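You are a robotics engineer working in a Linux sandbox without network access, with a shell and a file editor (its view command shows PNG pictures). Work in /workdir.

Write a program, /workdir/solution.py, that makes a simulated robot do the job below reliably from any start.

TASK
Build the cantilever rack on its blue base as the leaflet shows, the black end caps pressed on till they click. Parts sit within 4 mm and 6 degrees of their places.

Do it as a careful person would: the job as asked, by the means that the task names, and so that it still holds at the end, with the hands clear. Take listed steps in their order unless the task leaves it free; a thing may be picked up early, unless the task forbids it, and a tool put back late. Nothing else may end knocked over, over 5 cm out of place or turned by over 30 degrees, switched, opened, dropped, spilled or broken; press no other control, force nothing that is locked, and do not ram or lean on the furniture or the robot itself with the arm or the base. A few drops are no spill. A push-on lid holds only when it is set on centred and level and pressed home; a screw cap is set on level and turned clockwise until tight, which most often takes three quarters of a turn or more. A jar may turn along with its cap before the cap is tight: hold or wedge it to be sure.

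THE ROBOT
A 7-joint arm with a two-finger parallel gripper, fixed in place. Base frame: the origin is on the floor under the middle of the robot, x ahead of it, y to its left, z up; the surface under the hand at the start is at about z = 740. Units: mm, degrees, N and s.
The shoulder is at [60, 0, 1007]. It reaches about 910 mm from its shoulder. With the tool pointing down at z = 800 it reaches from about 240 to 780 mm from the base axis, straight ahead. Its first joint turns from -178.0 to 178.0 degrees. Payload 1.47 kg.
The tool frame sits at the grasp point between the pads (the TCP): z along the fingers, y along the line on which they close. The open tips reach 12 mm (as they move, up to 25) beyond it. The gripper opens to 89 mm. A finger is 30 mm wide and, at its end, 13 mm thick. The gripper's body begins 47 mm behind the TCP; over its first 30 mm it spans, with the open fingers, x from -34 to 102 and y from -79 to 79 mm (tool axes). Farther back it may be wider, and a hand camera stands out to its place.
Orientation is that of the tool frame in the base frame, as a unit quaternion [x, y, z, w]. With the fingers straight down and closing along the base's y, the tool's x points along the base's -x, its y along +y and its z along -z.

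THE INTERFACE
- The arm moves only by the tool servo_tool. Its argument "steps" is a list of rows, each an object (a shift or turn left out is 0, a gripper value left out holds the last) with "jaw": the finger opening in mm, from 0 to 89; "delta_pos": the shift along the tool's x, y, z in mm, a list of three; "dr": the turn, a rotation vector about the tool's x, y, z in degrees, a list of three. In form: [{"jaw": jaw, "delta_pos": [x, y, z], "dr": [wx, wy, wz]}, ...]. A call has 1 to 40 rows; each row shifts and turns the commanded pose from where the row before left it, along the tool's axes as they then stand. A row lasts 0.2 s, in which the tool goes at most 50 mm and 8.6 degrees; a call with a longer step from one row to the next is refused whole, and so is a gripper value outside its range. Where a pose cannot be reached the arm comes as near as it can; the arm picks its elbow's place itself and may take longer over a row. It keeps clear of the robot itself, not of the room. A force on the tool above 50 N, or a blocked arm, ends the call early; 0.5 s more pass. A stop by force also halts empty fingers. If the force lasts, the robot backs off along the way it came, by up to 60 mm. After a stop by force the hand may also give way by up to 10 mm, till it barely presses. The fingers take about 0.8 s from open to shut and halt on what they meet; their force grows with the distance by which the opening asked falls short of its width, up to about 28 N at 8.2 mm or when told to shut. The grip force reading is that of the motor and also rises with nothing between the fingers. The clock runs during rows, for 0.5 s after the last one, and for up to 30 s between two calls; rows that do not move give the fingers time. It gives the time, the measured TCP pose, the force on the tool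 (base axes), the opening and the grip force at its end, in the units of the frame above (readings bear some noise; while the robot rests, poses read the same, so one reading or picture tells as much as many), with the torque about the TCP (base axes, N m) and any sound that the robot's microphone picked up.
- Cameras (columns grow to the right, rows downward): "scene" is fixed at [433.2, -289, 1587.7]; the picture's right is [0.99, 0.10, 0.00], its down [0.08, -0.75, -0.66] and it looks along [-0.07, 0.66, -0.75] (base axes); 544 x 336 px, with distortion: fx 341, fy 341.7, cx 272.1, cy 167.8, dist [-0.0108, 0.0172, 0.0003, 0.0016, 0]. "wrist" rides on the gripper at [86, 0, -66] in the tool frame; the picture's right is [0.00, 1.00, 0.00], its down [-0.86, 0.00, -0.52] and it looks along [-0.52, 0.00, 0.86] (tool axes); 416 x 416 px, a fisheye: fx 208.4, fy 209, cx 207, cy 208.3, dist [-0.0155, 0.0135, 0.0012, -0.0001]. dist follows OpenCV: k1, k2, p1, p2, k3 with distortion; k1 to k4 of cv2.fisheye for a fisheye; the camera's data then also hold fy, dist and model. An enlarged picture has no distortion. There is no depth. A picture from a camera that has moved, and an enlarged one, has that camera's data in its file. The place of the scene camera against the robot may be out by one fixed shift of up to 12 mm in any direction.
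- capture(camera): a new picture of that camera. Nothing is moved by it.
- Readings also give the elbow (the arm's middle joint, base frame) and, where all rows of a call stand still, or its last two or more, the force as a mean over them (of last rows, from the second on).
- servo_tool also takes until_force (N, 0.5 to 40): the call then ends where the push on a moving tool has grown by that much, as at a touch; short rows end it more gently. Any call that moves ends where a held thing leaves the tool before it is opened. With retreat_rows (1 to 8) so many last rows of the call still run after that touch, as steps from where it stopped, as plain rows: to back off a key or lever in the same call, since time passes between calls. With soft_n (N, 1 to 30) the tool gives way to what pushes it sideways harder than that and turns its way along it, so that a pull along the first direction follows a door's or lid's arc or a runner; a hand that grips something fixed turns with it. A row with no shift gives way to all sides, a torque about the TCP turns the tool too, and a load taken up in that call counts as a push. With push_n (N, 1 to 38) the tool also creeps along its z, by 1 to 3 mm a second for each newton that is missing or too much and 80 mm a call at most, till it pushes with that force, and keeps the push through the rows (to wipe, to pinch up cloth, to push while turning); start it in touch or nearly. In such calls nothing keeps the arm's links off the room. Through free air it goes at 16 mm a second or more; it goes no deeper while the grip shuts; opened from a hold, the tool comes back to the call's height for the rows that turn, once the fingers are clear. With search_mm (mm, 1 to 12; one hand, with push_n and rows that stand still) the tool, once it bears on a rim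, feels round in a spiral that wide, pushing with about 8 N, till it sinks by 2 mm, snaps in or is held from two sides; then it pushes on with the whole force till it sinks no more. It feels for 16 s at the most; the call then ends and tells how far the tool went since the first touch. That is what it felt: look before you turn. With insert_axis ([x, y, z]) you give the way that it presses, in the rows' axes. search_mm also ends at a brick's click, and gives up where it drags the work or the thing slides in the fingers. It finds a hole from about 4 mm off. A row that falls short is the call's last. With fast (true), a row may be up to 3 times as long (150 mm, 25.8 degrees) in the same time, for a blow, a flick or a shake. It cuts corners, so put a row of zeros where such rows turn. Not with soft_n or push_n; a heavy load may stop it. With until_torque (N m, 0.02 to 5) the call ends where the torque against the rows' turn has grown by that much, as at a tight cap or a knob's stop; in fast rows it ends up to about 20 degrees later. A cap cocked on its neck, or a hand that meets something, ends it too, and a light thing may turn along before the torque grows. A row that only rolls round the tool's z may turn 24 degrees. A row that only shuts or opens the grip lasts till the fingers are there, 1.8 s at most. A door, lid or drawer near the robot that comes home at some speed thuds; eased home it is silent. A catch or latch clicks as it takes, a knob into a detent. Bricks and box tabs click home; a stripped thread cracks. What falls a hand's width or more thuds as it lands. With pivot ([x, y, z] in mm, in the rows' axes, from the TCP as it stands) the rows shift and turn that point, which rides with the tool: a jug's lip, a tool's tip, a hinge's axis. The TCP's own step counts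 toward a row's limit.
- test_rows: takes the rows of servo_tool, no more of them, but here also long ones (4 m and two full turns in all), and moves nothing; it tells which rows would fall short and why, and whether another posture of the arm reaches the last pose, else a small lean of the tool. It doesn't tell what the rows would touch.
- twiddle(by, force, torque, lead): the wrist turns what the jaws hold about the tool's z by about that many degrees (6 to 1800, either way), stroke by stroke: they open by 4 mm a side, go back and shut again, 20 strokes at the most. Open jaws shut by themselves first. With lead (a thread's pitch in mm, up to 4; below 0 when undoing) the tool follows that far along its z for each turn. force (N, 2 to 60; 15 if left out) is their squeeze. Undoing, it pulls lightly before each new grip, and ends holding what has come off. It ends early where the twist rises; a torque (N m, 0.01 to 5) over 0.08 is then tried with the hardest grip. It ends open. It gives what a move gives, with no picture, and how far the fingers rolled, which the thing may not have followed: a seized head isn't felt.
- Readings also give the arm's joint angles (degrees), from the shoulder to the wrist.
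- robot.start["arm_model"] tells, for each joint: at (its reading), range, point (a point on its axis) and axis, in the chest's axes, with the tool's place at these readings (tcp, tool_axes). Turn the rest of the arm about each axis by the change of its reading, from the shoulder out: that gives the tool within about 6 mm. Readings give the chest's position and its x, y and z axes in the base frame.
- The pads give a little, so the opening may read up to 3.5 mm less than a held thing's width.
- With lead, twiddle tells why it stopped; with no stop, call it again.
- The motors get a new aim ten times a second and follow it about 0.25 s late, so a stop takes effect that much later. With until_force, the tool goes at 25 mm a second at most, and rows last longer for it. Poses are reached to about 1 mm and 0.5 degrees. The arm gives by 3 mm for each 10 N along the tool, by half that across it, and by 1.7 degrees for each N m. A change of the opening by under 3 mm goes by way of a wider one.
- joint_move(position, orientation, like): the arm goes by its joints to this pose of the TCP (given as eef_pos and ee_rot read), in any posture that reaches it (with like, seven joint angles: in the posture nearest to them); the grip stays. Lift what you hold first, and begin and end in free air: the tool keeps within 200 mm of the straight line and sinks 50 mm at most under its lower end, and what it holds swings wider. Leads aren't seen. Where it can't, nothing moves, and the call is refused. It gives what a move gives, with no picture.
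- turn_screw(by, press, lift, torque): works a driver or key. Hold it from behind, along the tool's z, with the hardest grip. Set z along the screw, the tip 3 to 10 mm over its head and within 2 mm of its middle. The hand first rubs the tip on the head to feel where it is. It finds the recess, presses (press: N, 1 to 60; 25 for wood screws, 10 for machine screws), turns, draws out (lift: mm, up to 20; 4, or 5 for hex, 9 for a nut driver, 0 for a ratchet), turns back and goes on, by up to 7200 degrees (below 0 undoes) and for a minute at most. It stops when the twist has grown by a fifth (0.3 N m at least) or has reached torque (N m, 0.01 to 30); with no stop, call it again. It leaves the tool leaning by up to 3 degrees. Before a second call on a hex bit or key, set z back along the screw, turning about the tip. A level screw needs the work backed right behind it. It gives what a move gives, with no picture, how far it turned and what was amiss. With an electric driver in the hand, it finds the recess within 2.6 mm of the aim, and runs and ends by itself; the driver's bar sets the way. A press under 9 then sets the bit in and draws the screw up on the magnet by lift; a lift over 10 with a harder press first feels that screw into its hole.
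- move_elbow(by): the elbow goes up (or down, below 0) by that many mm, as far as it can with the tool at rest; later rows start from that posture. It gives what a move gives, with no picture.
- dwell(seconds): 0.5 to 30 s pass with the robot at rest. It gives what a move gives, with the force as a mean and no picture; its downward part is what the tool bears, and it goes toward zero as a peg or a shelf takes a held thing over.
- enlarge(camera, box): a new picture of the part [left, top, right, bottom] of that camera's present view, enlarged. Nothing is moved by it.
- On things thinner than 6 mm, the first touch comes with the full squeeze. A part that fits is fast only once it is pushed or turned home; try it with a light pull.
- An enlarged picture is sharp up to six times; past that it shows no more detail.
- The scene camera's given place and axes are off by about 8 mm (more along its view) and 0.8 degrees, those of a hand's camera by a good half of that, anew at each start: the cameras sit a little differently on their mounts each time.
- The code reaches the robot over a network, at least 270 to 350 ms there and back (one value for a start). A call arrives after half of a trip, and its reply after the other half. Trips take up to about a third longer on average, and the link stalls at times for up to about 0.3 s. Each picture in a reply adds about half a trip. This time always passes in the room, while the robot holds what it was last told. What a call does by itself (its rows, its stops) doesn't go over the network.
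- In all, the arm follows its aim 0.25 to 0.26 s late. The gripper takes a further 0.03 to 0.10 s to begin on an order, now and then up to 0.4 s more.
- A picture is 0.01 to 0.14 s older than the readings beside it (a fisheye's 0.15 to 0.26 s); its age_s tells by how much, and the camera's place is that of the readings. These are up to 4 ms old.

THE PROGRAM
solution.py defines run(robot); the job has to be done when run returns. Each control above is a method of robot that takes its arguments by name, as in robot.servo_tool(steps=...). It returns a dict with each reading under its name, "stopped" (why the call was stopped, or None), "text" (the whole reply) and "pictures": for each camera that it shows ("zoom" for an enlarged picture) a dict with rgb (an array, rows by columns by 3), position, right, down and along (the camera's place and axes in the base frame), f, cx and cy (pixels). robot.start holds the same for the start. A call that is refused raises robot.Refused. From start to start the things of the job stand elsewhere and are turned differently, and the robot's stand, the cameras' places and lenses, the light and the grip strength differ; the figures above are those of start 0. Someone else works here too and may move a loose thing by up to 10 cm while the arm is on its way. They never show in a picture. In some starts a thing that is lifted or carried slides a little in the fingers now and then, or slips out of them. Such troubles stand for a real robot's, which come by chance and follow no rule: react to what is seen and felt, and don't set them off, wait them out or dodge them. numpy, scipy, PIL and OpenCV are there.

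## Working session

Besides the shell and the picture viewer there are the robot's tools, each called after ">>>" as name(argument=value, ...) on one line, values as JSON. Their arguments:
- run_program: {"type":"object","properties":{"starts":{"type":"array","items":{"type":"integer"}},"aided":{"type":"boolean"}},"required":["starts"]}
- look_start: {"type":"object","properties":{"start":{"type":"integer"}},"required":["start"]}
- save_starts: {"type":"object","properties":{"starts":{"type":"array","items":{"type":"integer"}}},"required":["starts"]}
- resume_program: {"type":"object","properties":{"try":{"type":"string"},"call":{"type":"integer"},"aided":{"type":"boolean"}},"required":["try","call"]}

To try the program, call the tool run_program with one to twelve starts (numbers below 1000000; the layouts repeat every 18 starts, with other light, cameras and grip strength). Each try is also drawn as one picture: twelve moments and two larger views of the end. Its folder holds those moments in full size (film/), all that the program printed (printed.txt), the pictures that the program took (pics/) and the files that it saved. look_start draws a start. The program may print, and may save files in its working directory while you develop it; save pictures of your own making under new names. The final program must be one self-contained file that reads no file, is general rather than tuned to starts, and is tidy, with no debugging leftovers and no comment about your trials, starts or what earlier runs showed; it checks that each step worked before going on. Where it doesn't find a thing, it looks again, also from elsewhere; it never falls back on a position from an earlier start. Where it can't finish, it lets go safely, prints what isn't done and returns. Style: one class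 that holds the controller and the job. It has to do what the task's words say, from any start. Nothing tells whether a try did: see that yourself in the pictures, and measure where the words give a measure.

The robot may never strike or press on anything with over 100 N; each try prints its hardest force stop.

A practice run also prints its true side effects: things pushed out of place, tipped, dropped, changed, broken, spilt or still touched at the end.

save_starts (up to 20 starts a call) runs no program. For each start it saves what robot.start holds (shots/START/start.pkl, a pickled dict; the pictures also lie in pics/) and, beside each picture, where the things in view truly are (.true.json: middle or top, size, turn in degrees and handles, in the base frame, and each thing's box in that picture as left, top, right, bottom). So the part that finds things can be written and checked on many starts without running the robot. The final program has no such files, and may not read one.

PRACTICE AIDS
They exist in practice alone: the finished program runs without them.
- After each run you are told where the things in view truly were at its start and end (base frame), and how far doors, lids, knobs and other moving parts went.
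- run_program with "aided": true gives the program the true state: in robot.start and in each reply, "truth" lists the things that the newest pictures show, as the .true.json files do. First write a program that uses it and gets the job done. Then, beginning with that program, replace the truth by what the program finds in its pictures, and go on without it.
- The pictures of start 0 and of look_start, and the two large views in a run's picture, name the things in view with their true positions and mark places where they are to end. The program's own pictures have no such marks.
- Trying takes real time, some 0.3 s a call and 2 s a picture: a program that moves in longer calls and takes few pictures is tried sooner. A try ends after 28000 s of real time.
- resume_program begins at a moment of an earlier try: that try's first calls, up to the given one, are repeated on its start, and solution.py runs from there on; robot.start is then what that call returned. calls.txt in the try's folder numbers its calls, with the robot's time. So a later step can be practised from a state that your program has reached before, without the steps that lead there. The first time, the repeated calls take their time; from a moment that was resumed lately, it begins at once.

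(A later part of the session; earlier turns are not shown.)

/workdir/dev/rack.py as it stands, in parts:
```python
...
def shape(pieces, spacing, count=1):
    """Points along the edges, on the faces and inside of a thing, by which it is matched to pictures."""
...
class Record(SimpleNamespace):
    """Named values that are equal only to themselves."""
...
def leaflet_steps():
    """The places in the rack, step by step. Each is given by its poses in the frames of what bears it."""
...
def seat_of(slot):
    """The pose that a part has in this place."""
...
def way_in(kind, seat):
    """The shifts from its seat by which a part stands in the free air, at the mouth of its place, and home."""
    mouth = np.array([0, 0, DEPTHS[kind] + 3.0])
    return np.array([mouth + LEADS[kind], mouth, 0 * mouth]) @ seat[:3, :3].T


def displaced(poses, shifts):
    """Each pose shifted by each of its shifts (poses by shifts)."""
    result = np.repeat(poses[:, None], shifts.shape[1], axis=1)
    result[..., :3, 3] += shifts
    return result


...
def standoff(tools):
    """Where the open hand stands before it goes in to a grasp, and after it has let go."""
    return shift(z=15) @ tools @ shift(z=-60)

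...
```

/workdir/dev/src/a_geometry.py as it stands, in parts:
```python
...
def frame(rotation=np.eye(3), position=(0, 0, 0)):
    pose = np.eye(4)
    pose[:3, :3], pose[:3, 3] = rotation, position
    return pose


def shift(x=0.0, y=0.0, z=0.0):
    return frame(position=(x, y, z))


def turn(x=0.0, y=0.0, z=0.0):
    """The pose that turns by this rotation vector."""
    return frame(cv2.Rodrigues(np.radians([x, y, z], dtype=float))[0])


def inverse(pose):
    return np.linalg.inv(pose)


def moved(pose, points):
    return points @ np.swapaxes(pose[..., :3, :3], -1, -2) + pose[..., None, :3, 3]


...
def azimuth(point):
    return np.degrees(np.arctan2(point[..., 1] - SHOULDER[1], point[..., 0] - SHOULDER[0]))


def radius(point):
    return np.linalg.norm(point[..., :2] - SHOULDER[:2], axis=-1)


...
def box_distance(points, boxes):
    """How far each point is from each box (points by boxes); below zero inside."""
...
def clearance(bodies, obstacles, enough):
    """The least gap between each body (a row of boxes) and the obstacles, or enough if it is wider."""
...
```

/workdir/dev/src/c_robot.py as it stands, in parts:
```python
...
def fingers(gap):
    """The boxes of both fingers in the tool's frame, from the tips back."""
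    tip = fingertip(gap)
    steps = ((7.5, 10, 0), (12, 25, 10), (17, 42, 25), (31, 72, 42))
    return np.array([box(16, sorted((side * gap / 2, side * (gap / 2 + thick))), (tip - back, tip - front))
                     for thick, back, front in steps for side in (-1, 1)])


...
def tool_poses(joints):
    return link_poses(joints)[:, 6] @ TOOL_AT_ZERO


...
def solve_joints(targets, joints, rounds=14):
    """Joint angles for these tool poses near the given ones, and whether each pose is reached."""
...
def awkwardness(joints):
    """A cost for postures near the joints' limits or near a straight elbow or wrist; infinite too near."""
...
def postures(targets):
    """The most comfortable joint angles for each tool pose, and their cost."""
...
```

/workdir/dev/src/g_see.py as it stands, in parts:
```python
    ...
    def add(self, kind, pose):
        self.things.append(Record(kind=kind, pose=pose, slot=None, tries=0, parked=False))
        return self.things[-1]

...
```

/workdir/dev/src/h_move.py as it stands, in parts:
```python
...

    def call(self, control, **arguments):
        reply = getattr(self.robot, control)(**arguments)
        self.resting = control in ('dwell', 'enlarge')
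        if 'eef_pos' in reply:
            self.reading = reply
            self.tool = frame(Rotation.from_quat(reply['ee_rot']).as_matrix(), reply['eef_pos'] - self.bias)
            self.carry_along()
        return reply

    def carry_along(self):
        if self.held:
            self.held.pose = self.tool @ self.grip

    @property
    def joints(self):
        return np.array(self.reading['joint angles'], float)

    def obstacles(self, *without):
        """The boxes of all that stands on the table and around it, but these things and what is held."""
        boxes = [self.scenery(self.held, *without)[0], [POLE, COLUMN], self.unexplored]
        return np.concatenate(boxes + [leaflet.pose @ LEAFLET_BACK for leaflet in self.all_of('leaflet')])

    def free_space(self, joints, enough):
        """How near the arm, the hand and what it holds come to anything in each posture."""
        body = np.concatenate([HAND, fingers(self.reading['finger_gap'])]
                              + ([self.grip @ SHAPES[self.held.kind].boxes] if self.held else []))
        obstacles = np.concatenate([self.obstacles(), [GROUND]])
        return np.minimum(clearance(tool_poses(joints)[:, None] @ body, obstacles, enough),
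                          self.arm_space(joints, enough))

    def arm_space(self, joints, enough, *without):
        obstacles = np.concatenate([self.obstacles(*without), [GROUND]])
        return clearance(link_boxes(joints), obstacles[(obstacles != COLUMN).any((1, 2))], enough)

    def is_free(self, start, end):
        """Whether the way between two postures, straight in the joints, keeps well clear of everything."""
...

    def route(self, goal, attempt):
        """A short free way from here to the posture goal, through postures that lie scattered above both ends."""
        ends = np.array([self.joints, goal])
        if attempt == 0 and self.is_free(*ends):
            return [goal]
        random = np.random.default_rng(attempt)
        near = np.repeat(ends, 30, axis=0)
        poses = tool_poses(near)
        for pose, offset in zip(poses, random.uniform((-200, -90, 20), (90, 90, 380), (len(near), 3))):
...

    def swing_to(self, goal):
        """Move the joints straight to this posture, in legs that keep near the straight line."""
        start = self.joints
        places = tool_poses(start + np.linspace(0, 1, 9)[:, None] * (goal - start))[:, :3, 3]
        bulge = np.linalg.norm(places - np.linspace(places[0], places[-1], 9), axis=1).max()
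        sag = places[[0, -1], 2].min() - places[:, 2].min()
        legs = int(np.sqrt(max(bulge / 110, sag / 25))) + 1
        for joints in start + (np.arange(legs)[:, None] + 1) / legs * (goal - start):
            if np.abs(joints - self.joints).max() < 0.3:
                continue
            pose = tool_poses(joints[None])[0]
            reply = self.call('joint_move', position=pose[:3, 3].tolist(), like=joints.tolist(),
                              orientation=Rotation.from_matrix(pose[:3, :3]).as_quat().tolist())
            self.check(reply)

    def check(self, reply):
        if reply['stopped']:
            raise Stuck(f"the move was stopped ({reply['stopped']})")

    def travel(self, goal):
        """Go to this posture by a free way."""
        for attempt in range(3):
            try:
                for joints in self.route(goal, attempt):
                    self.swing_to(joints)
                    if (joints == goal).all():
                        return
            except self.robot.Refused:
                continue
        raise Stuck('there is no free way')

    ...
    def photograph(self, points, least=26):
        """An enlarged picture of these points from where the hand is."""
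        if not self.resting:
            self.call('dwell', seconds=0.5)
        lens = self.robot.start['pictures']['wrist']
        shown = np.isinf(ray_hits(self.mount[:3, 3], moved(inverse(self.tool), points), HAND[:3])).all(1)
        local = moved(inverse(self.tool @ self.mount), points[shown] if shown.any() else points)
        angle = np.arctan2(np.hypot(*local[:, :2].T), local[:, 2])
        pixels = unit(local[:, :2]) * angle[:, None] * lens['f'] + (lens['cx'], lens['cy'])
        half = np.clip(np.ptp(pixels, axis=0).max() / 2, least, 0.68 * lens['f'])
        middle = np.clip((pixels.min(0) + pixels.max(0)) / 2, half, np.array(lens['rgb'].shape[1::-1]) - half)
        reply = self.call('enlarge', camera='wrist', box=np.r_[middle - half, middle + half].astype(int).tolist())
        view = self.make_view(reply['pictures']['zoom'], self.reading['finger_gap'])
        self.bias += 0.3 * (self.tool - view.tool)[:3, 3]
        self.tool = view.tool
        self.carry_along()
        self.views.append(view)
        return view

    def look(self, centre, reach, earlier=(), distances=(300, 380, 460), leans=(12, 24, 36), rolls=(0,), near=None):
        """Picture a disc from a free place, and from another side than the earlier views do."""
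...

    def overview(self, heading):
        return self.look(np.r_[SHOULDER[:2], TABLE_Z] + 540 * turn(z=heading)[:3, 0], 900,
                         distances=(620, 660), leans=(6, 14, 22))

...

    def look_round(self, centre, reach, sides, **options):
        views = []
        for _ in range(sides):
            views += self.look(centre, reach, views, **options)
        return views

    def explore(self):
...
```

```bash
cd /workdir/dev; cat > src/f_class.py <<'E'


class Stuck(Exception):
    """A move didn't work out; the job goes on from what is known then."""


class RackBuilder:
    """Sees, plans and builds."""

    def __init__(self, robot):
        self.robot = robot
        self.reading = robot.start
        self.tool = frame(Rotation.from_quat(self.reading['ee_rot']).as_matrix(), self.reading['eef_pos'])
        self.bias = np.zeros(3)     # of the tool's readings against those of its camera
        self.resting = False
        self.mount = CAMERA
        self.greys = []
        self.table = None
        self.things = []
        self.doubts = []            # spots at which things may not be as they are known
        self.reserved = np.array([box(1200, 1200, (TABLE_Z, 1005))])
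        self.held = None
        self.grip = None            # the held part's pose in the tool's frame
        self.width = 0.0
        self.steps = leaflet_steps()
        self.random = np.random.default_rng(0)
E
python3 - <<'E'
def sub(f,a,b,n=1):
    s=open(f).read(); assert s.count(a)>=1,(f,a); open(f,'w').write(s.replace(a,b) if n==0 else s.replace(a,b,n))
f='src/h_move.py'; s=open(f).read()
a=s.index('    def call('); b=s.index('    def carry_along')
s=s[:a]+'''    def call(self, control, **arguments):
        reply = getattr(self.robot, control)(**arguments)
        self.resting = control in ('dwell', 'enlarge')
        if 'eef_pos' in reply:
            self.reading = reply
            self.tool = frame(Rotation.from_quat(reply['ee_rot']).as_matrix(), reply['eef_pos'] - self.bias)
            self.carry_along()
            if self.held and (reply['finger_gap'] < 3 or 'left the tool' in str(reply['stopped'])):
                lost, self.held = self.held, None
                self.forget(lost)
                raise Stuck(f'the {lost.kind} slipped out of the fingers')
        return reply

    def forget(self, thing):
        """Strike a thing from what is known, and note its spot for another look."""
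        self.things.remove(thing)
        self.doubts.append(thing.pose[:3, 3].copy())
        if thing.slot:
            thing.slot.part = None

'''+s[b:]
s=s.replace('self.unexplored','self.reserved')
a=s.index('    def route('); b=s.index('    def swing_to')
s=s[:a]+'''    def exposure(self, joints):
        """How badly the held part would fare if it fell in each posture: from a height, or near the table's edge."""
        places = (tool_poses(joints) @ self.grip)[:, :3, 3]
        inset = -box_distance(places * (1, 1, 0) + TABLE_Z * UP, self.table.top[None])[:, 0]
        return (places[:, 2] - TABLE_Z) / 120 + np.clip(100 - inset, 0, 130) / 30

    def waypoints(self, ends):
        """Postures that lie scattered above two postures and between them, and some with the arm drawn in."""
        near = ends[0] + np.r_[np.zeros(36), np.ones(36), self.random.random(40)][:, None] * (ends[1] - ends[0])
        poses = tool_poses(near)
        poses[72:, 2, 3] = tool_poses(ends)[:, 2, 3].min()
        for pose, offset in zip(poses, self.random.uniform((-200, -110, 10), (160, 110, 400), (len(near), 3))):
            pose[:3, 3] += turn(z=azimuth(pose[:3, 3]))[:3, :3] @ offset * self.random.uniform(0.25, 1)
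        over, reached = solve_joints(poses, near, 7)
        tucked = ends[0] + self.random.integers(0, 3, (16, 7)) / 2 * (ends[1] - ends[0])
        tucked[:, 1:4:2] = self.random.uniform((-30, 60), (15, 120), (16, 2))
        nodes = np.vstack([over[reached & (np.abs(over - near).max(1) < 90)], tucked])
        return nodes[np.isfinite(awkwardness(nodes))]

    def route(self, goal, direct):
        """A short free way from here to the posture goal; with a part in the hand, a low one over the table."""
        ends = np.array([self.joints, goal])
        if direct and not self.held and self.is_free(*ends):
            return [goal]
        nodes = self.waypoints(ends)
        space = self.free_space(nodes, 60)
        nodes, cramp = np.vstack([ends, nodes[space > 26]]), np.r_[0, 0, 60 - space[space > 26]]
        length = np.linalg.norm((nodes[:, None] - nodes) * (1, 1, 1, 1, 0.4, 0.4, 0.2), axis=2) + 20
        if self.held:
            middles = self.exposure((nodes[:, None] + nodes).reshape(-1, 7) / 2).reshape(length.shape)
            length *= 1 + (4 * middles + middles.diagonal() + middles.diagonal()[:, None]) / 6
        length += 20 + cramp + cramp[:, None]
        if not direct:
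            length[0, 1] = length[1, 0] = np.inf
        free = set()
        for _ in range(400):
            distance, previous = dijkstra(length, indices=0, return_predecessors=True)
            if np.isinf(distance[1]):
                break
            way = [1]
            while way[0]:
                way.insert(0, previous[way[0]])
            for i, j in sorted(set(zip(way, way[1:])) - free, key=min):
                if not self.is_free(nodes[i], nodes[j]):
                    length[i, j] = length[j, i] = np.inf
                    break
                free.add((i, j))
            else:
                return list(nodes[way[1:]])
        return []

'''+s[b:]
s=s.replace('''        if reply['stopped']:
            raise Stuck(f"the move was stopped ({reply['stopped']})")''','''        """A move that was to be free and was stopped has met something that isn't known."""
        if reply['stopped']:
            self.doubts.append(self.tool[:3, 3].copy())
            raise Stuck(f"a move was stopped: {reply['stopped']}")''')
s=s.replace('''        for attempt in range(3):
            try:
                for joints in self.route(goal, attempt):''','''        direct = True
        for _ in range(4):
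            try:
                for joints in self.route(goal, direct):''').replace('''            except self.robot.Refused:
                continue
        raise Stuck('there is no free way')''','''            except self.robot.Refused:
                direct = False
        raise Stuck('there is no free way')''')
s=s.replace("        self.views.append(view)\n","")
a=s.index('    def overview(')
s=s[:a]+'''    def look_round(self, centre, reach, sides, **options):
        views = []
        for _ in range(sides):
            views += self.look(centre, reach, views, **options)
        return views
'''
open(f,'w').write(s)
E
cat > src/i_plan.py <<'E'

    # ------------------------------------------------------------ planning

    def loose(self, *kinds):
        return [thing for thing in self.things
                if thing.kind in (kinds or PARTS) and thing.slot is None and thing is not self.held]

    def rack(self):
        return [thing for thing in self.things if thing.slot]

    @staticmethod
    def site(pose, cost=0.0, way=WAY_DOWN, thing=None, slot=None, askew=0.0):
        """A pose at which a part is taken or left, its way there, and how much wider than usual the fingers open."""
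        return Record(pose=pose, cost=cost, way=way, thing=thing, slot=slot, askew=askew)

    def is_clear(self, kind, pose, way, least, *without):
        """Whether a part has room on its way to this pose."""
        shifts = np.vstack([np.linspace(a, b, 5)[:-1] for a, b in zip(way, way[1:])])
        bodies = displaced(pose[None], shifts[None])[0][:, None] @ SHAPES[kind].boxes
        return clearance(bodies, self.obstacles(*without), least + 1).min() > least

    def sources(self, thing, askew):
        """The sites at which a part can be taken: as it lies, or askew, so that the closing fingers turn it."""
        kind, pose = thing.kind, thing.pose
        cost = 2 * thing.tries + 25 * (not self.is_clear(kind, pose, WAY_DOWN, -3, thing))
        if kind == 'pin' and abs(pose[2, 2]) < 0.8:
            pose = pose @ turn(z=np.degrees(np.arctan2(pose[2, 1], pose[2, 0])))
        sites = [self.site(pose @ same, cost, thing=thing) for same in SYMMETRIES.get(kind, [turn()])]
        spine = pose @ SPINES[kind][0]
        if askew and abs(spine[2, 2]) < 0.8:
            reach = int(SHAPES[kind].reach / 35)
            turns = [(UP, angle, abs(angle)) for angle in (-40, -20, 20, 40)]
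            turns += [(spine[:3, 2], angle, abs(angle) / 4) for angle in (-36, -18, 18, 36)]
            for step, (axis, angle, wider) in product(range(-reach, reach + 1), turns):
                middle = spine[:3, 3] + 28 * step * spine[:3, 2]
                turned = shift(*middle) @ turn(*axis * angle) @ shift(*-middle) @ pose
                sites.append(self.site(turned, cost + 4 + abs(angle) / 4, thing=thing, askew=wider))
        return sites

    def goals(self, slots):
        sites = []
        for slot in slots:
            seat = seat_of(slot)
            if self.is_clear(slot.kind, seat, way_in(slot.kind, seat), -1, *self.rack()):
                sites += [self.site(seat @ same, slot.misses, way_in(slot.kind, seat), slot=slot)
                          for same in SYMMETRIES.get(slot.kind, [turn()])]
        return sites

    def free_spots(self, reach, count):
        """Spots of the table that have room for a thing, are easy to reach and lie far from anything tall."""
        cells = self.table.cells[::3, ::3].reshape(-1, 3)
        boxes = self.obstacles()
        room = np.minimum(box_distance(cells, boxes).min(1), self.table.inset[::3, ::3].ravel() - 25)
        tall = moved(boxes, CORNERS)[:, :, 2].max(1) > TABLE_Z + 90
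        merit = np.minimum(room, reach + 40) + 0.2 * np.minimum(box_distance(cells, boxes[tall]).min(1), 250)
        merit -= 0.4 * np.maximum(np.abs(radius(cells) - 460) - 70, 0)
        spots = []
        for _ in range(count):
            spots.append(cells[merit.argmax()])
            merit[np.linalg.norm(cells - spots[-1], axis=1) < 130] = -np.inf
        return spots

    def stations(self, kind, rests=None):
        """Sites on free spots of the table at which a part can be set down."""
        form = SHAPES[kind]
        sites = []
        for spot, (rest, cost), heading in product(self.free_spots(form.reach, 4), rests or RESTS[kind], range(0, 360, 30)):
            pose = turn(z=azimuth(spot) + heading) @ rest
            pose[:3, 3] = spot - UP * moved(pose, form.vertices)[:, 2].min()
            sites.append(self.site(pose, cost))
        bodies = np.array([site.pose for site in sites])[:, None] @ form.boxes
        inset = -box_distance(moved(bodies, CORNERS).reshape(-1, 3), self.table.top[None]).reshape(len(sites), -1).min(1)
        room = clearance(bodies, self.obstacles(), 25)
        return [site for site, free, gap in zip(sites, room, inset) if free > 20 and gap > 35]

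    def access(self, sites, grasps, widths):
        """What it costs to have the hand at each site with its grasp and width, and the arm's posture there."""
        tools = np.array([site.pose for site in sites]) @ grasps
        gaps, which = np.unique(np.minimum(widths + PLAY + [site.askew for site in sites], WIDE_OPEN), return_inverse=True)
        hands = np.array([fingers(gap) for gap in gaps])[which]
        cost, joints = np.zeros(len(sites)), np.zeros((len(sites), 7))
        ways = np.array([site.way for site in sites])
        back = standoff(tools)[:, :3, 3] - tools[:, :3, 3]
        inward = -40 * tools[:, :3, 2]
        path = displaced(tools, np.stack([ways[:, 2], ways[:, 1] / 2, ways[:, 1], ways[:, :2].mean(1), ways[:, 0],
                                          inward / 2, inward, back], axis=1))
        for thing in dict.fromkeys(site.thing for site in sites):
            solid = np.concatenate([self.obstacles(thing), [GROUND]])
            todo = np.flatnonzero([site.thing is thing for site in sites])
            for stages, (body, least, enough) in product((slice(1), slice(1, None)), ((hands, 1.2, 4), (HAND, 2, 16))):
                bodies = path[todo, stages, None] @ (HAND if body is HAND else body[todo, None])
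                gap = clearance(bodies.reshape(len(todo), np.prod(bodies.shape[1:3]), 4, 4), solid, enough)
                cost[todo] += np.where(gap > least, enough / 7 * ((enough - gap) / (enough - least)) ** 2, np.inf)
                todo = todo[gap > least]
            todo = todo[[sites[k].askew > 0 for k in todo]]
            if len(todo):
                bodies = tools[todo, None] @ np.concatenate([hands[todo], np.tile(HAND, (len(todo), 1, 1, 1))], axis=1)
                cost[todo[clearance(bodies, thing.pose @ SHAPES[thing.kind].boxes, 2) < 1.5]] = np.inf
        todo = np.flatnonzero(np.isfinite(cost))
        joints[todo], price = postures(tools[todo])
        cost[todo] += price / 2
        for stage in (0, 4, 7):
            todo = np.flatnonzero(np.isfinite(cost))
            there, reached = solve_joints(path[todo, stage], joints[todo], 5)
            reached &= (np.abs(there - joints[todo]).max(1, initial=0) < 50) & (self.arm_space(there, 15) > 12)
            cost[todo] += np.where(reached, awkwardness(there) / 6, np.inf)
        return cost, joints

    def basic_costs(self, sites, grasps, widths, touches):
        """What each site costs with each grasp before any obstacle but the table is heeded."""
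        poses = np.array([site.pose for site in sites])
        sizes, which = np.unique(widths, return_inverse=True)
        tips = np.array([fingers(width + PLAY)[:2] for width in sizes])[which]
        ends = np.concatenate([grasps[:, None] @ tips, grasps[:, None] @ HAND[1:5]], axis=1)
        corners = moved(ends, CORNERS).reshape(-1, 3).astype(np.float32)
        ups, up = np.unique(poses[:, 2, :3].round(4), axis=0, return_inverse=True)
        lowest = np.array([(corners @ row).reshape(len(grasps), -1).min(1) for row in ups])[up] + poses[:, 2, 3:]
        slant = np.degrees(np.arccos(np.clip(-poses[:, 2, :3] @ grasps[:, :3, 2].T, -1, 1)))
        cost = np.array([site.cost for site in sites])[:, None] + (slant / 60) ** 2
        for row, site in zip(cost, sites):
            if site.askew:
                row[np.linalg.norm(moved(site.pose - site.thing.pose, touches), axis=1) > 7] = np.inf
        return np.where((lowest > TABLE_Z + 1.2) & (slant < 97), cost, np.inf)

    def plan(self, kind, sources, stations, goals):
        """The first move of the cheapest chain that brings a part from the hand or from a source to a goal.

        A link of the chain is a site and a grasp. Links start with a guessed cost, and those on the most
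        promising chains are worked out until a whole chain is known.
        """
        if not goals or not (sources or self.held):
            return None
        grasps, widths, touches, quality = GRASPS[kind]
        if self.held:
            grasps, widths, quality = np.r_[grasps, [inverse(self.grip)]], np.r_[widths, self.width], np.r_[quality, 0]
        sites = sources + stations + goals
        start, via, end = np.split(np.arange(len(sites)), np.cumsum([len(sources), len(stations)]))
        basic = self.basic_costs(sites, grasps, widths, touches) + quality
        for row, site in zip(basic, sources):
            for failed in site.thing.failed:
                row += 4 * (np.abs(site.pose @ grasps - failed) @ (30, 30, 30, 1)).max(1).__lt__(20)
        if self.held and self.held.tries > 1:
            basic[end, -1] += 10 * self.held.tries
        cost, known, joints = basic + 2.5, np.zeros(basic.shape, bool), {}
        while True:
            taken = np.r_[np.full(len(grasps) - 1, np.inf), 0] if self.held else cost[start].min(0)
            before, after = [taken], [cost[end].min(0)]
            for reach in (before, after) * 3:
                rest = (cost[via] + reach[-1]).min(1, keepdims=True) + 3
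                reach.append(np.minimum(reach[-1], (cost[via] + rest).min(0, initial=np.inf)))
            through = cost.copy()
            through[start] += after[-1]
            through[end] += before[-1]
            through[via] += 3 + np.minimum(before[-1] + (cost[via] + after[-1]).min(1, keepdims=True),
                                           after[-1] + (cost[via] + before[-1]).min(1, keepdims=True))
            total = (before[-1] + after[0]).min()
            if np.isinf(total):
                return None
            if not (~known & (through < total + 1e-6)).any():
                break
            order = np.argsort(np.where(known, np.inf, through), axis=None)[:250 + known.sum() // 4]
            i, j = np.unravel_index(order[(~known & np.isfinite(through)).ravel()[order]], cost.shape)
            price, posture = self.access([sites[k] for k in i], grasps[j], widths[j])
            cost[i, j], known[i, j] = basic[i, j] + price, True
            joints.update(zip(zip(i, j), posture))
        if self.held:
            j = len(grasps) - 1
            i = np.r_[via, end][through[np.r_[via, end], j].argmin()]
        else:
            i, j = np.unravel_index(through[start].argmin(), cost[start].shape)
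        return Record(site=sites[i], grasp=grasps[j], width=widths[j], joints=joints[i, j], cost=total)

    def plan_from(self, things, stations, goals):
        """A plan for one of these loose parts; the hand stands askew to it only if it can't be had otherwise."""
        for askew in (False, True) if things else ():
            move = self.plan(things[0].kind, [site for thing in things for site in self.sources(thing, askew)],
                             stations, goals)
            if move:
                return move
        return None
E
sed -i 's/row += 4 \* (np.abs(site.pose @ grasps - failed) @ (30, 30, 30, 1)).max(1).__lt__(20)/row += 4 * ((np.abs(site.pose @ grasps - failed) @ (30, 30, 30, 1)).max(1) < 20)/' src/i_plan.py
sed -i 's/slot=None, tries=0, parked=False/slot=None, tries=0, failed=[], parked=False/' src/g_see.py
```

```text
(no output)
```

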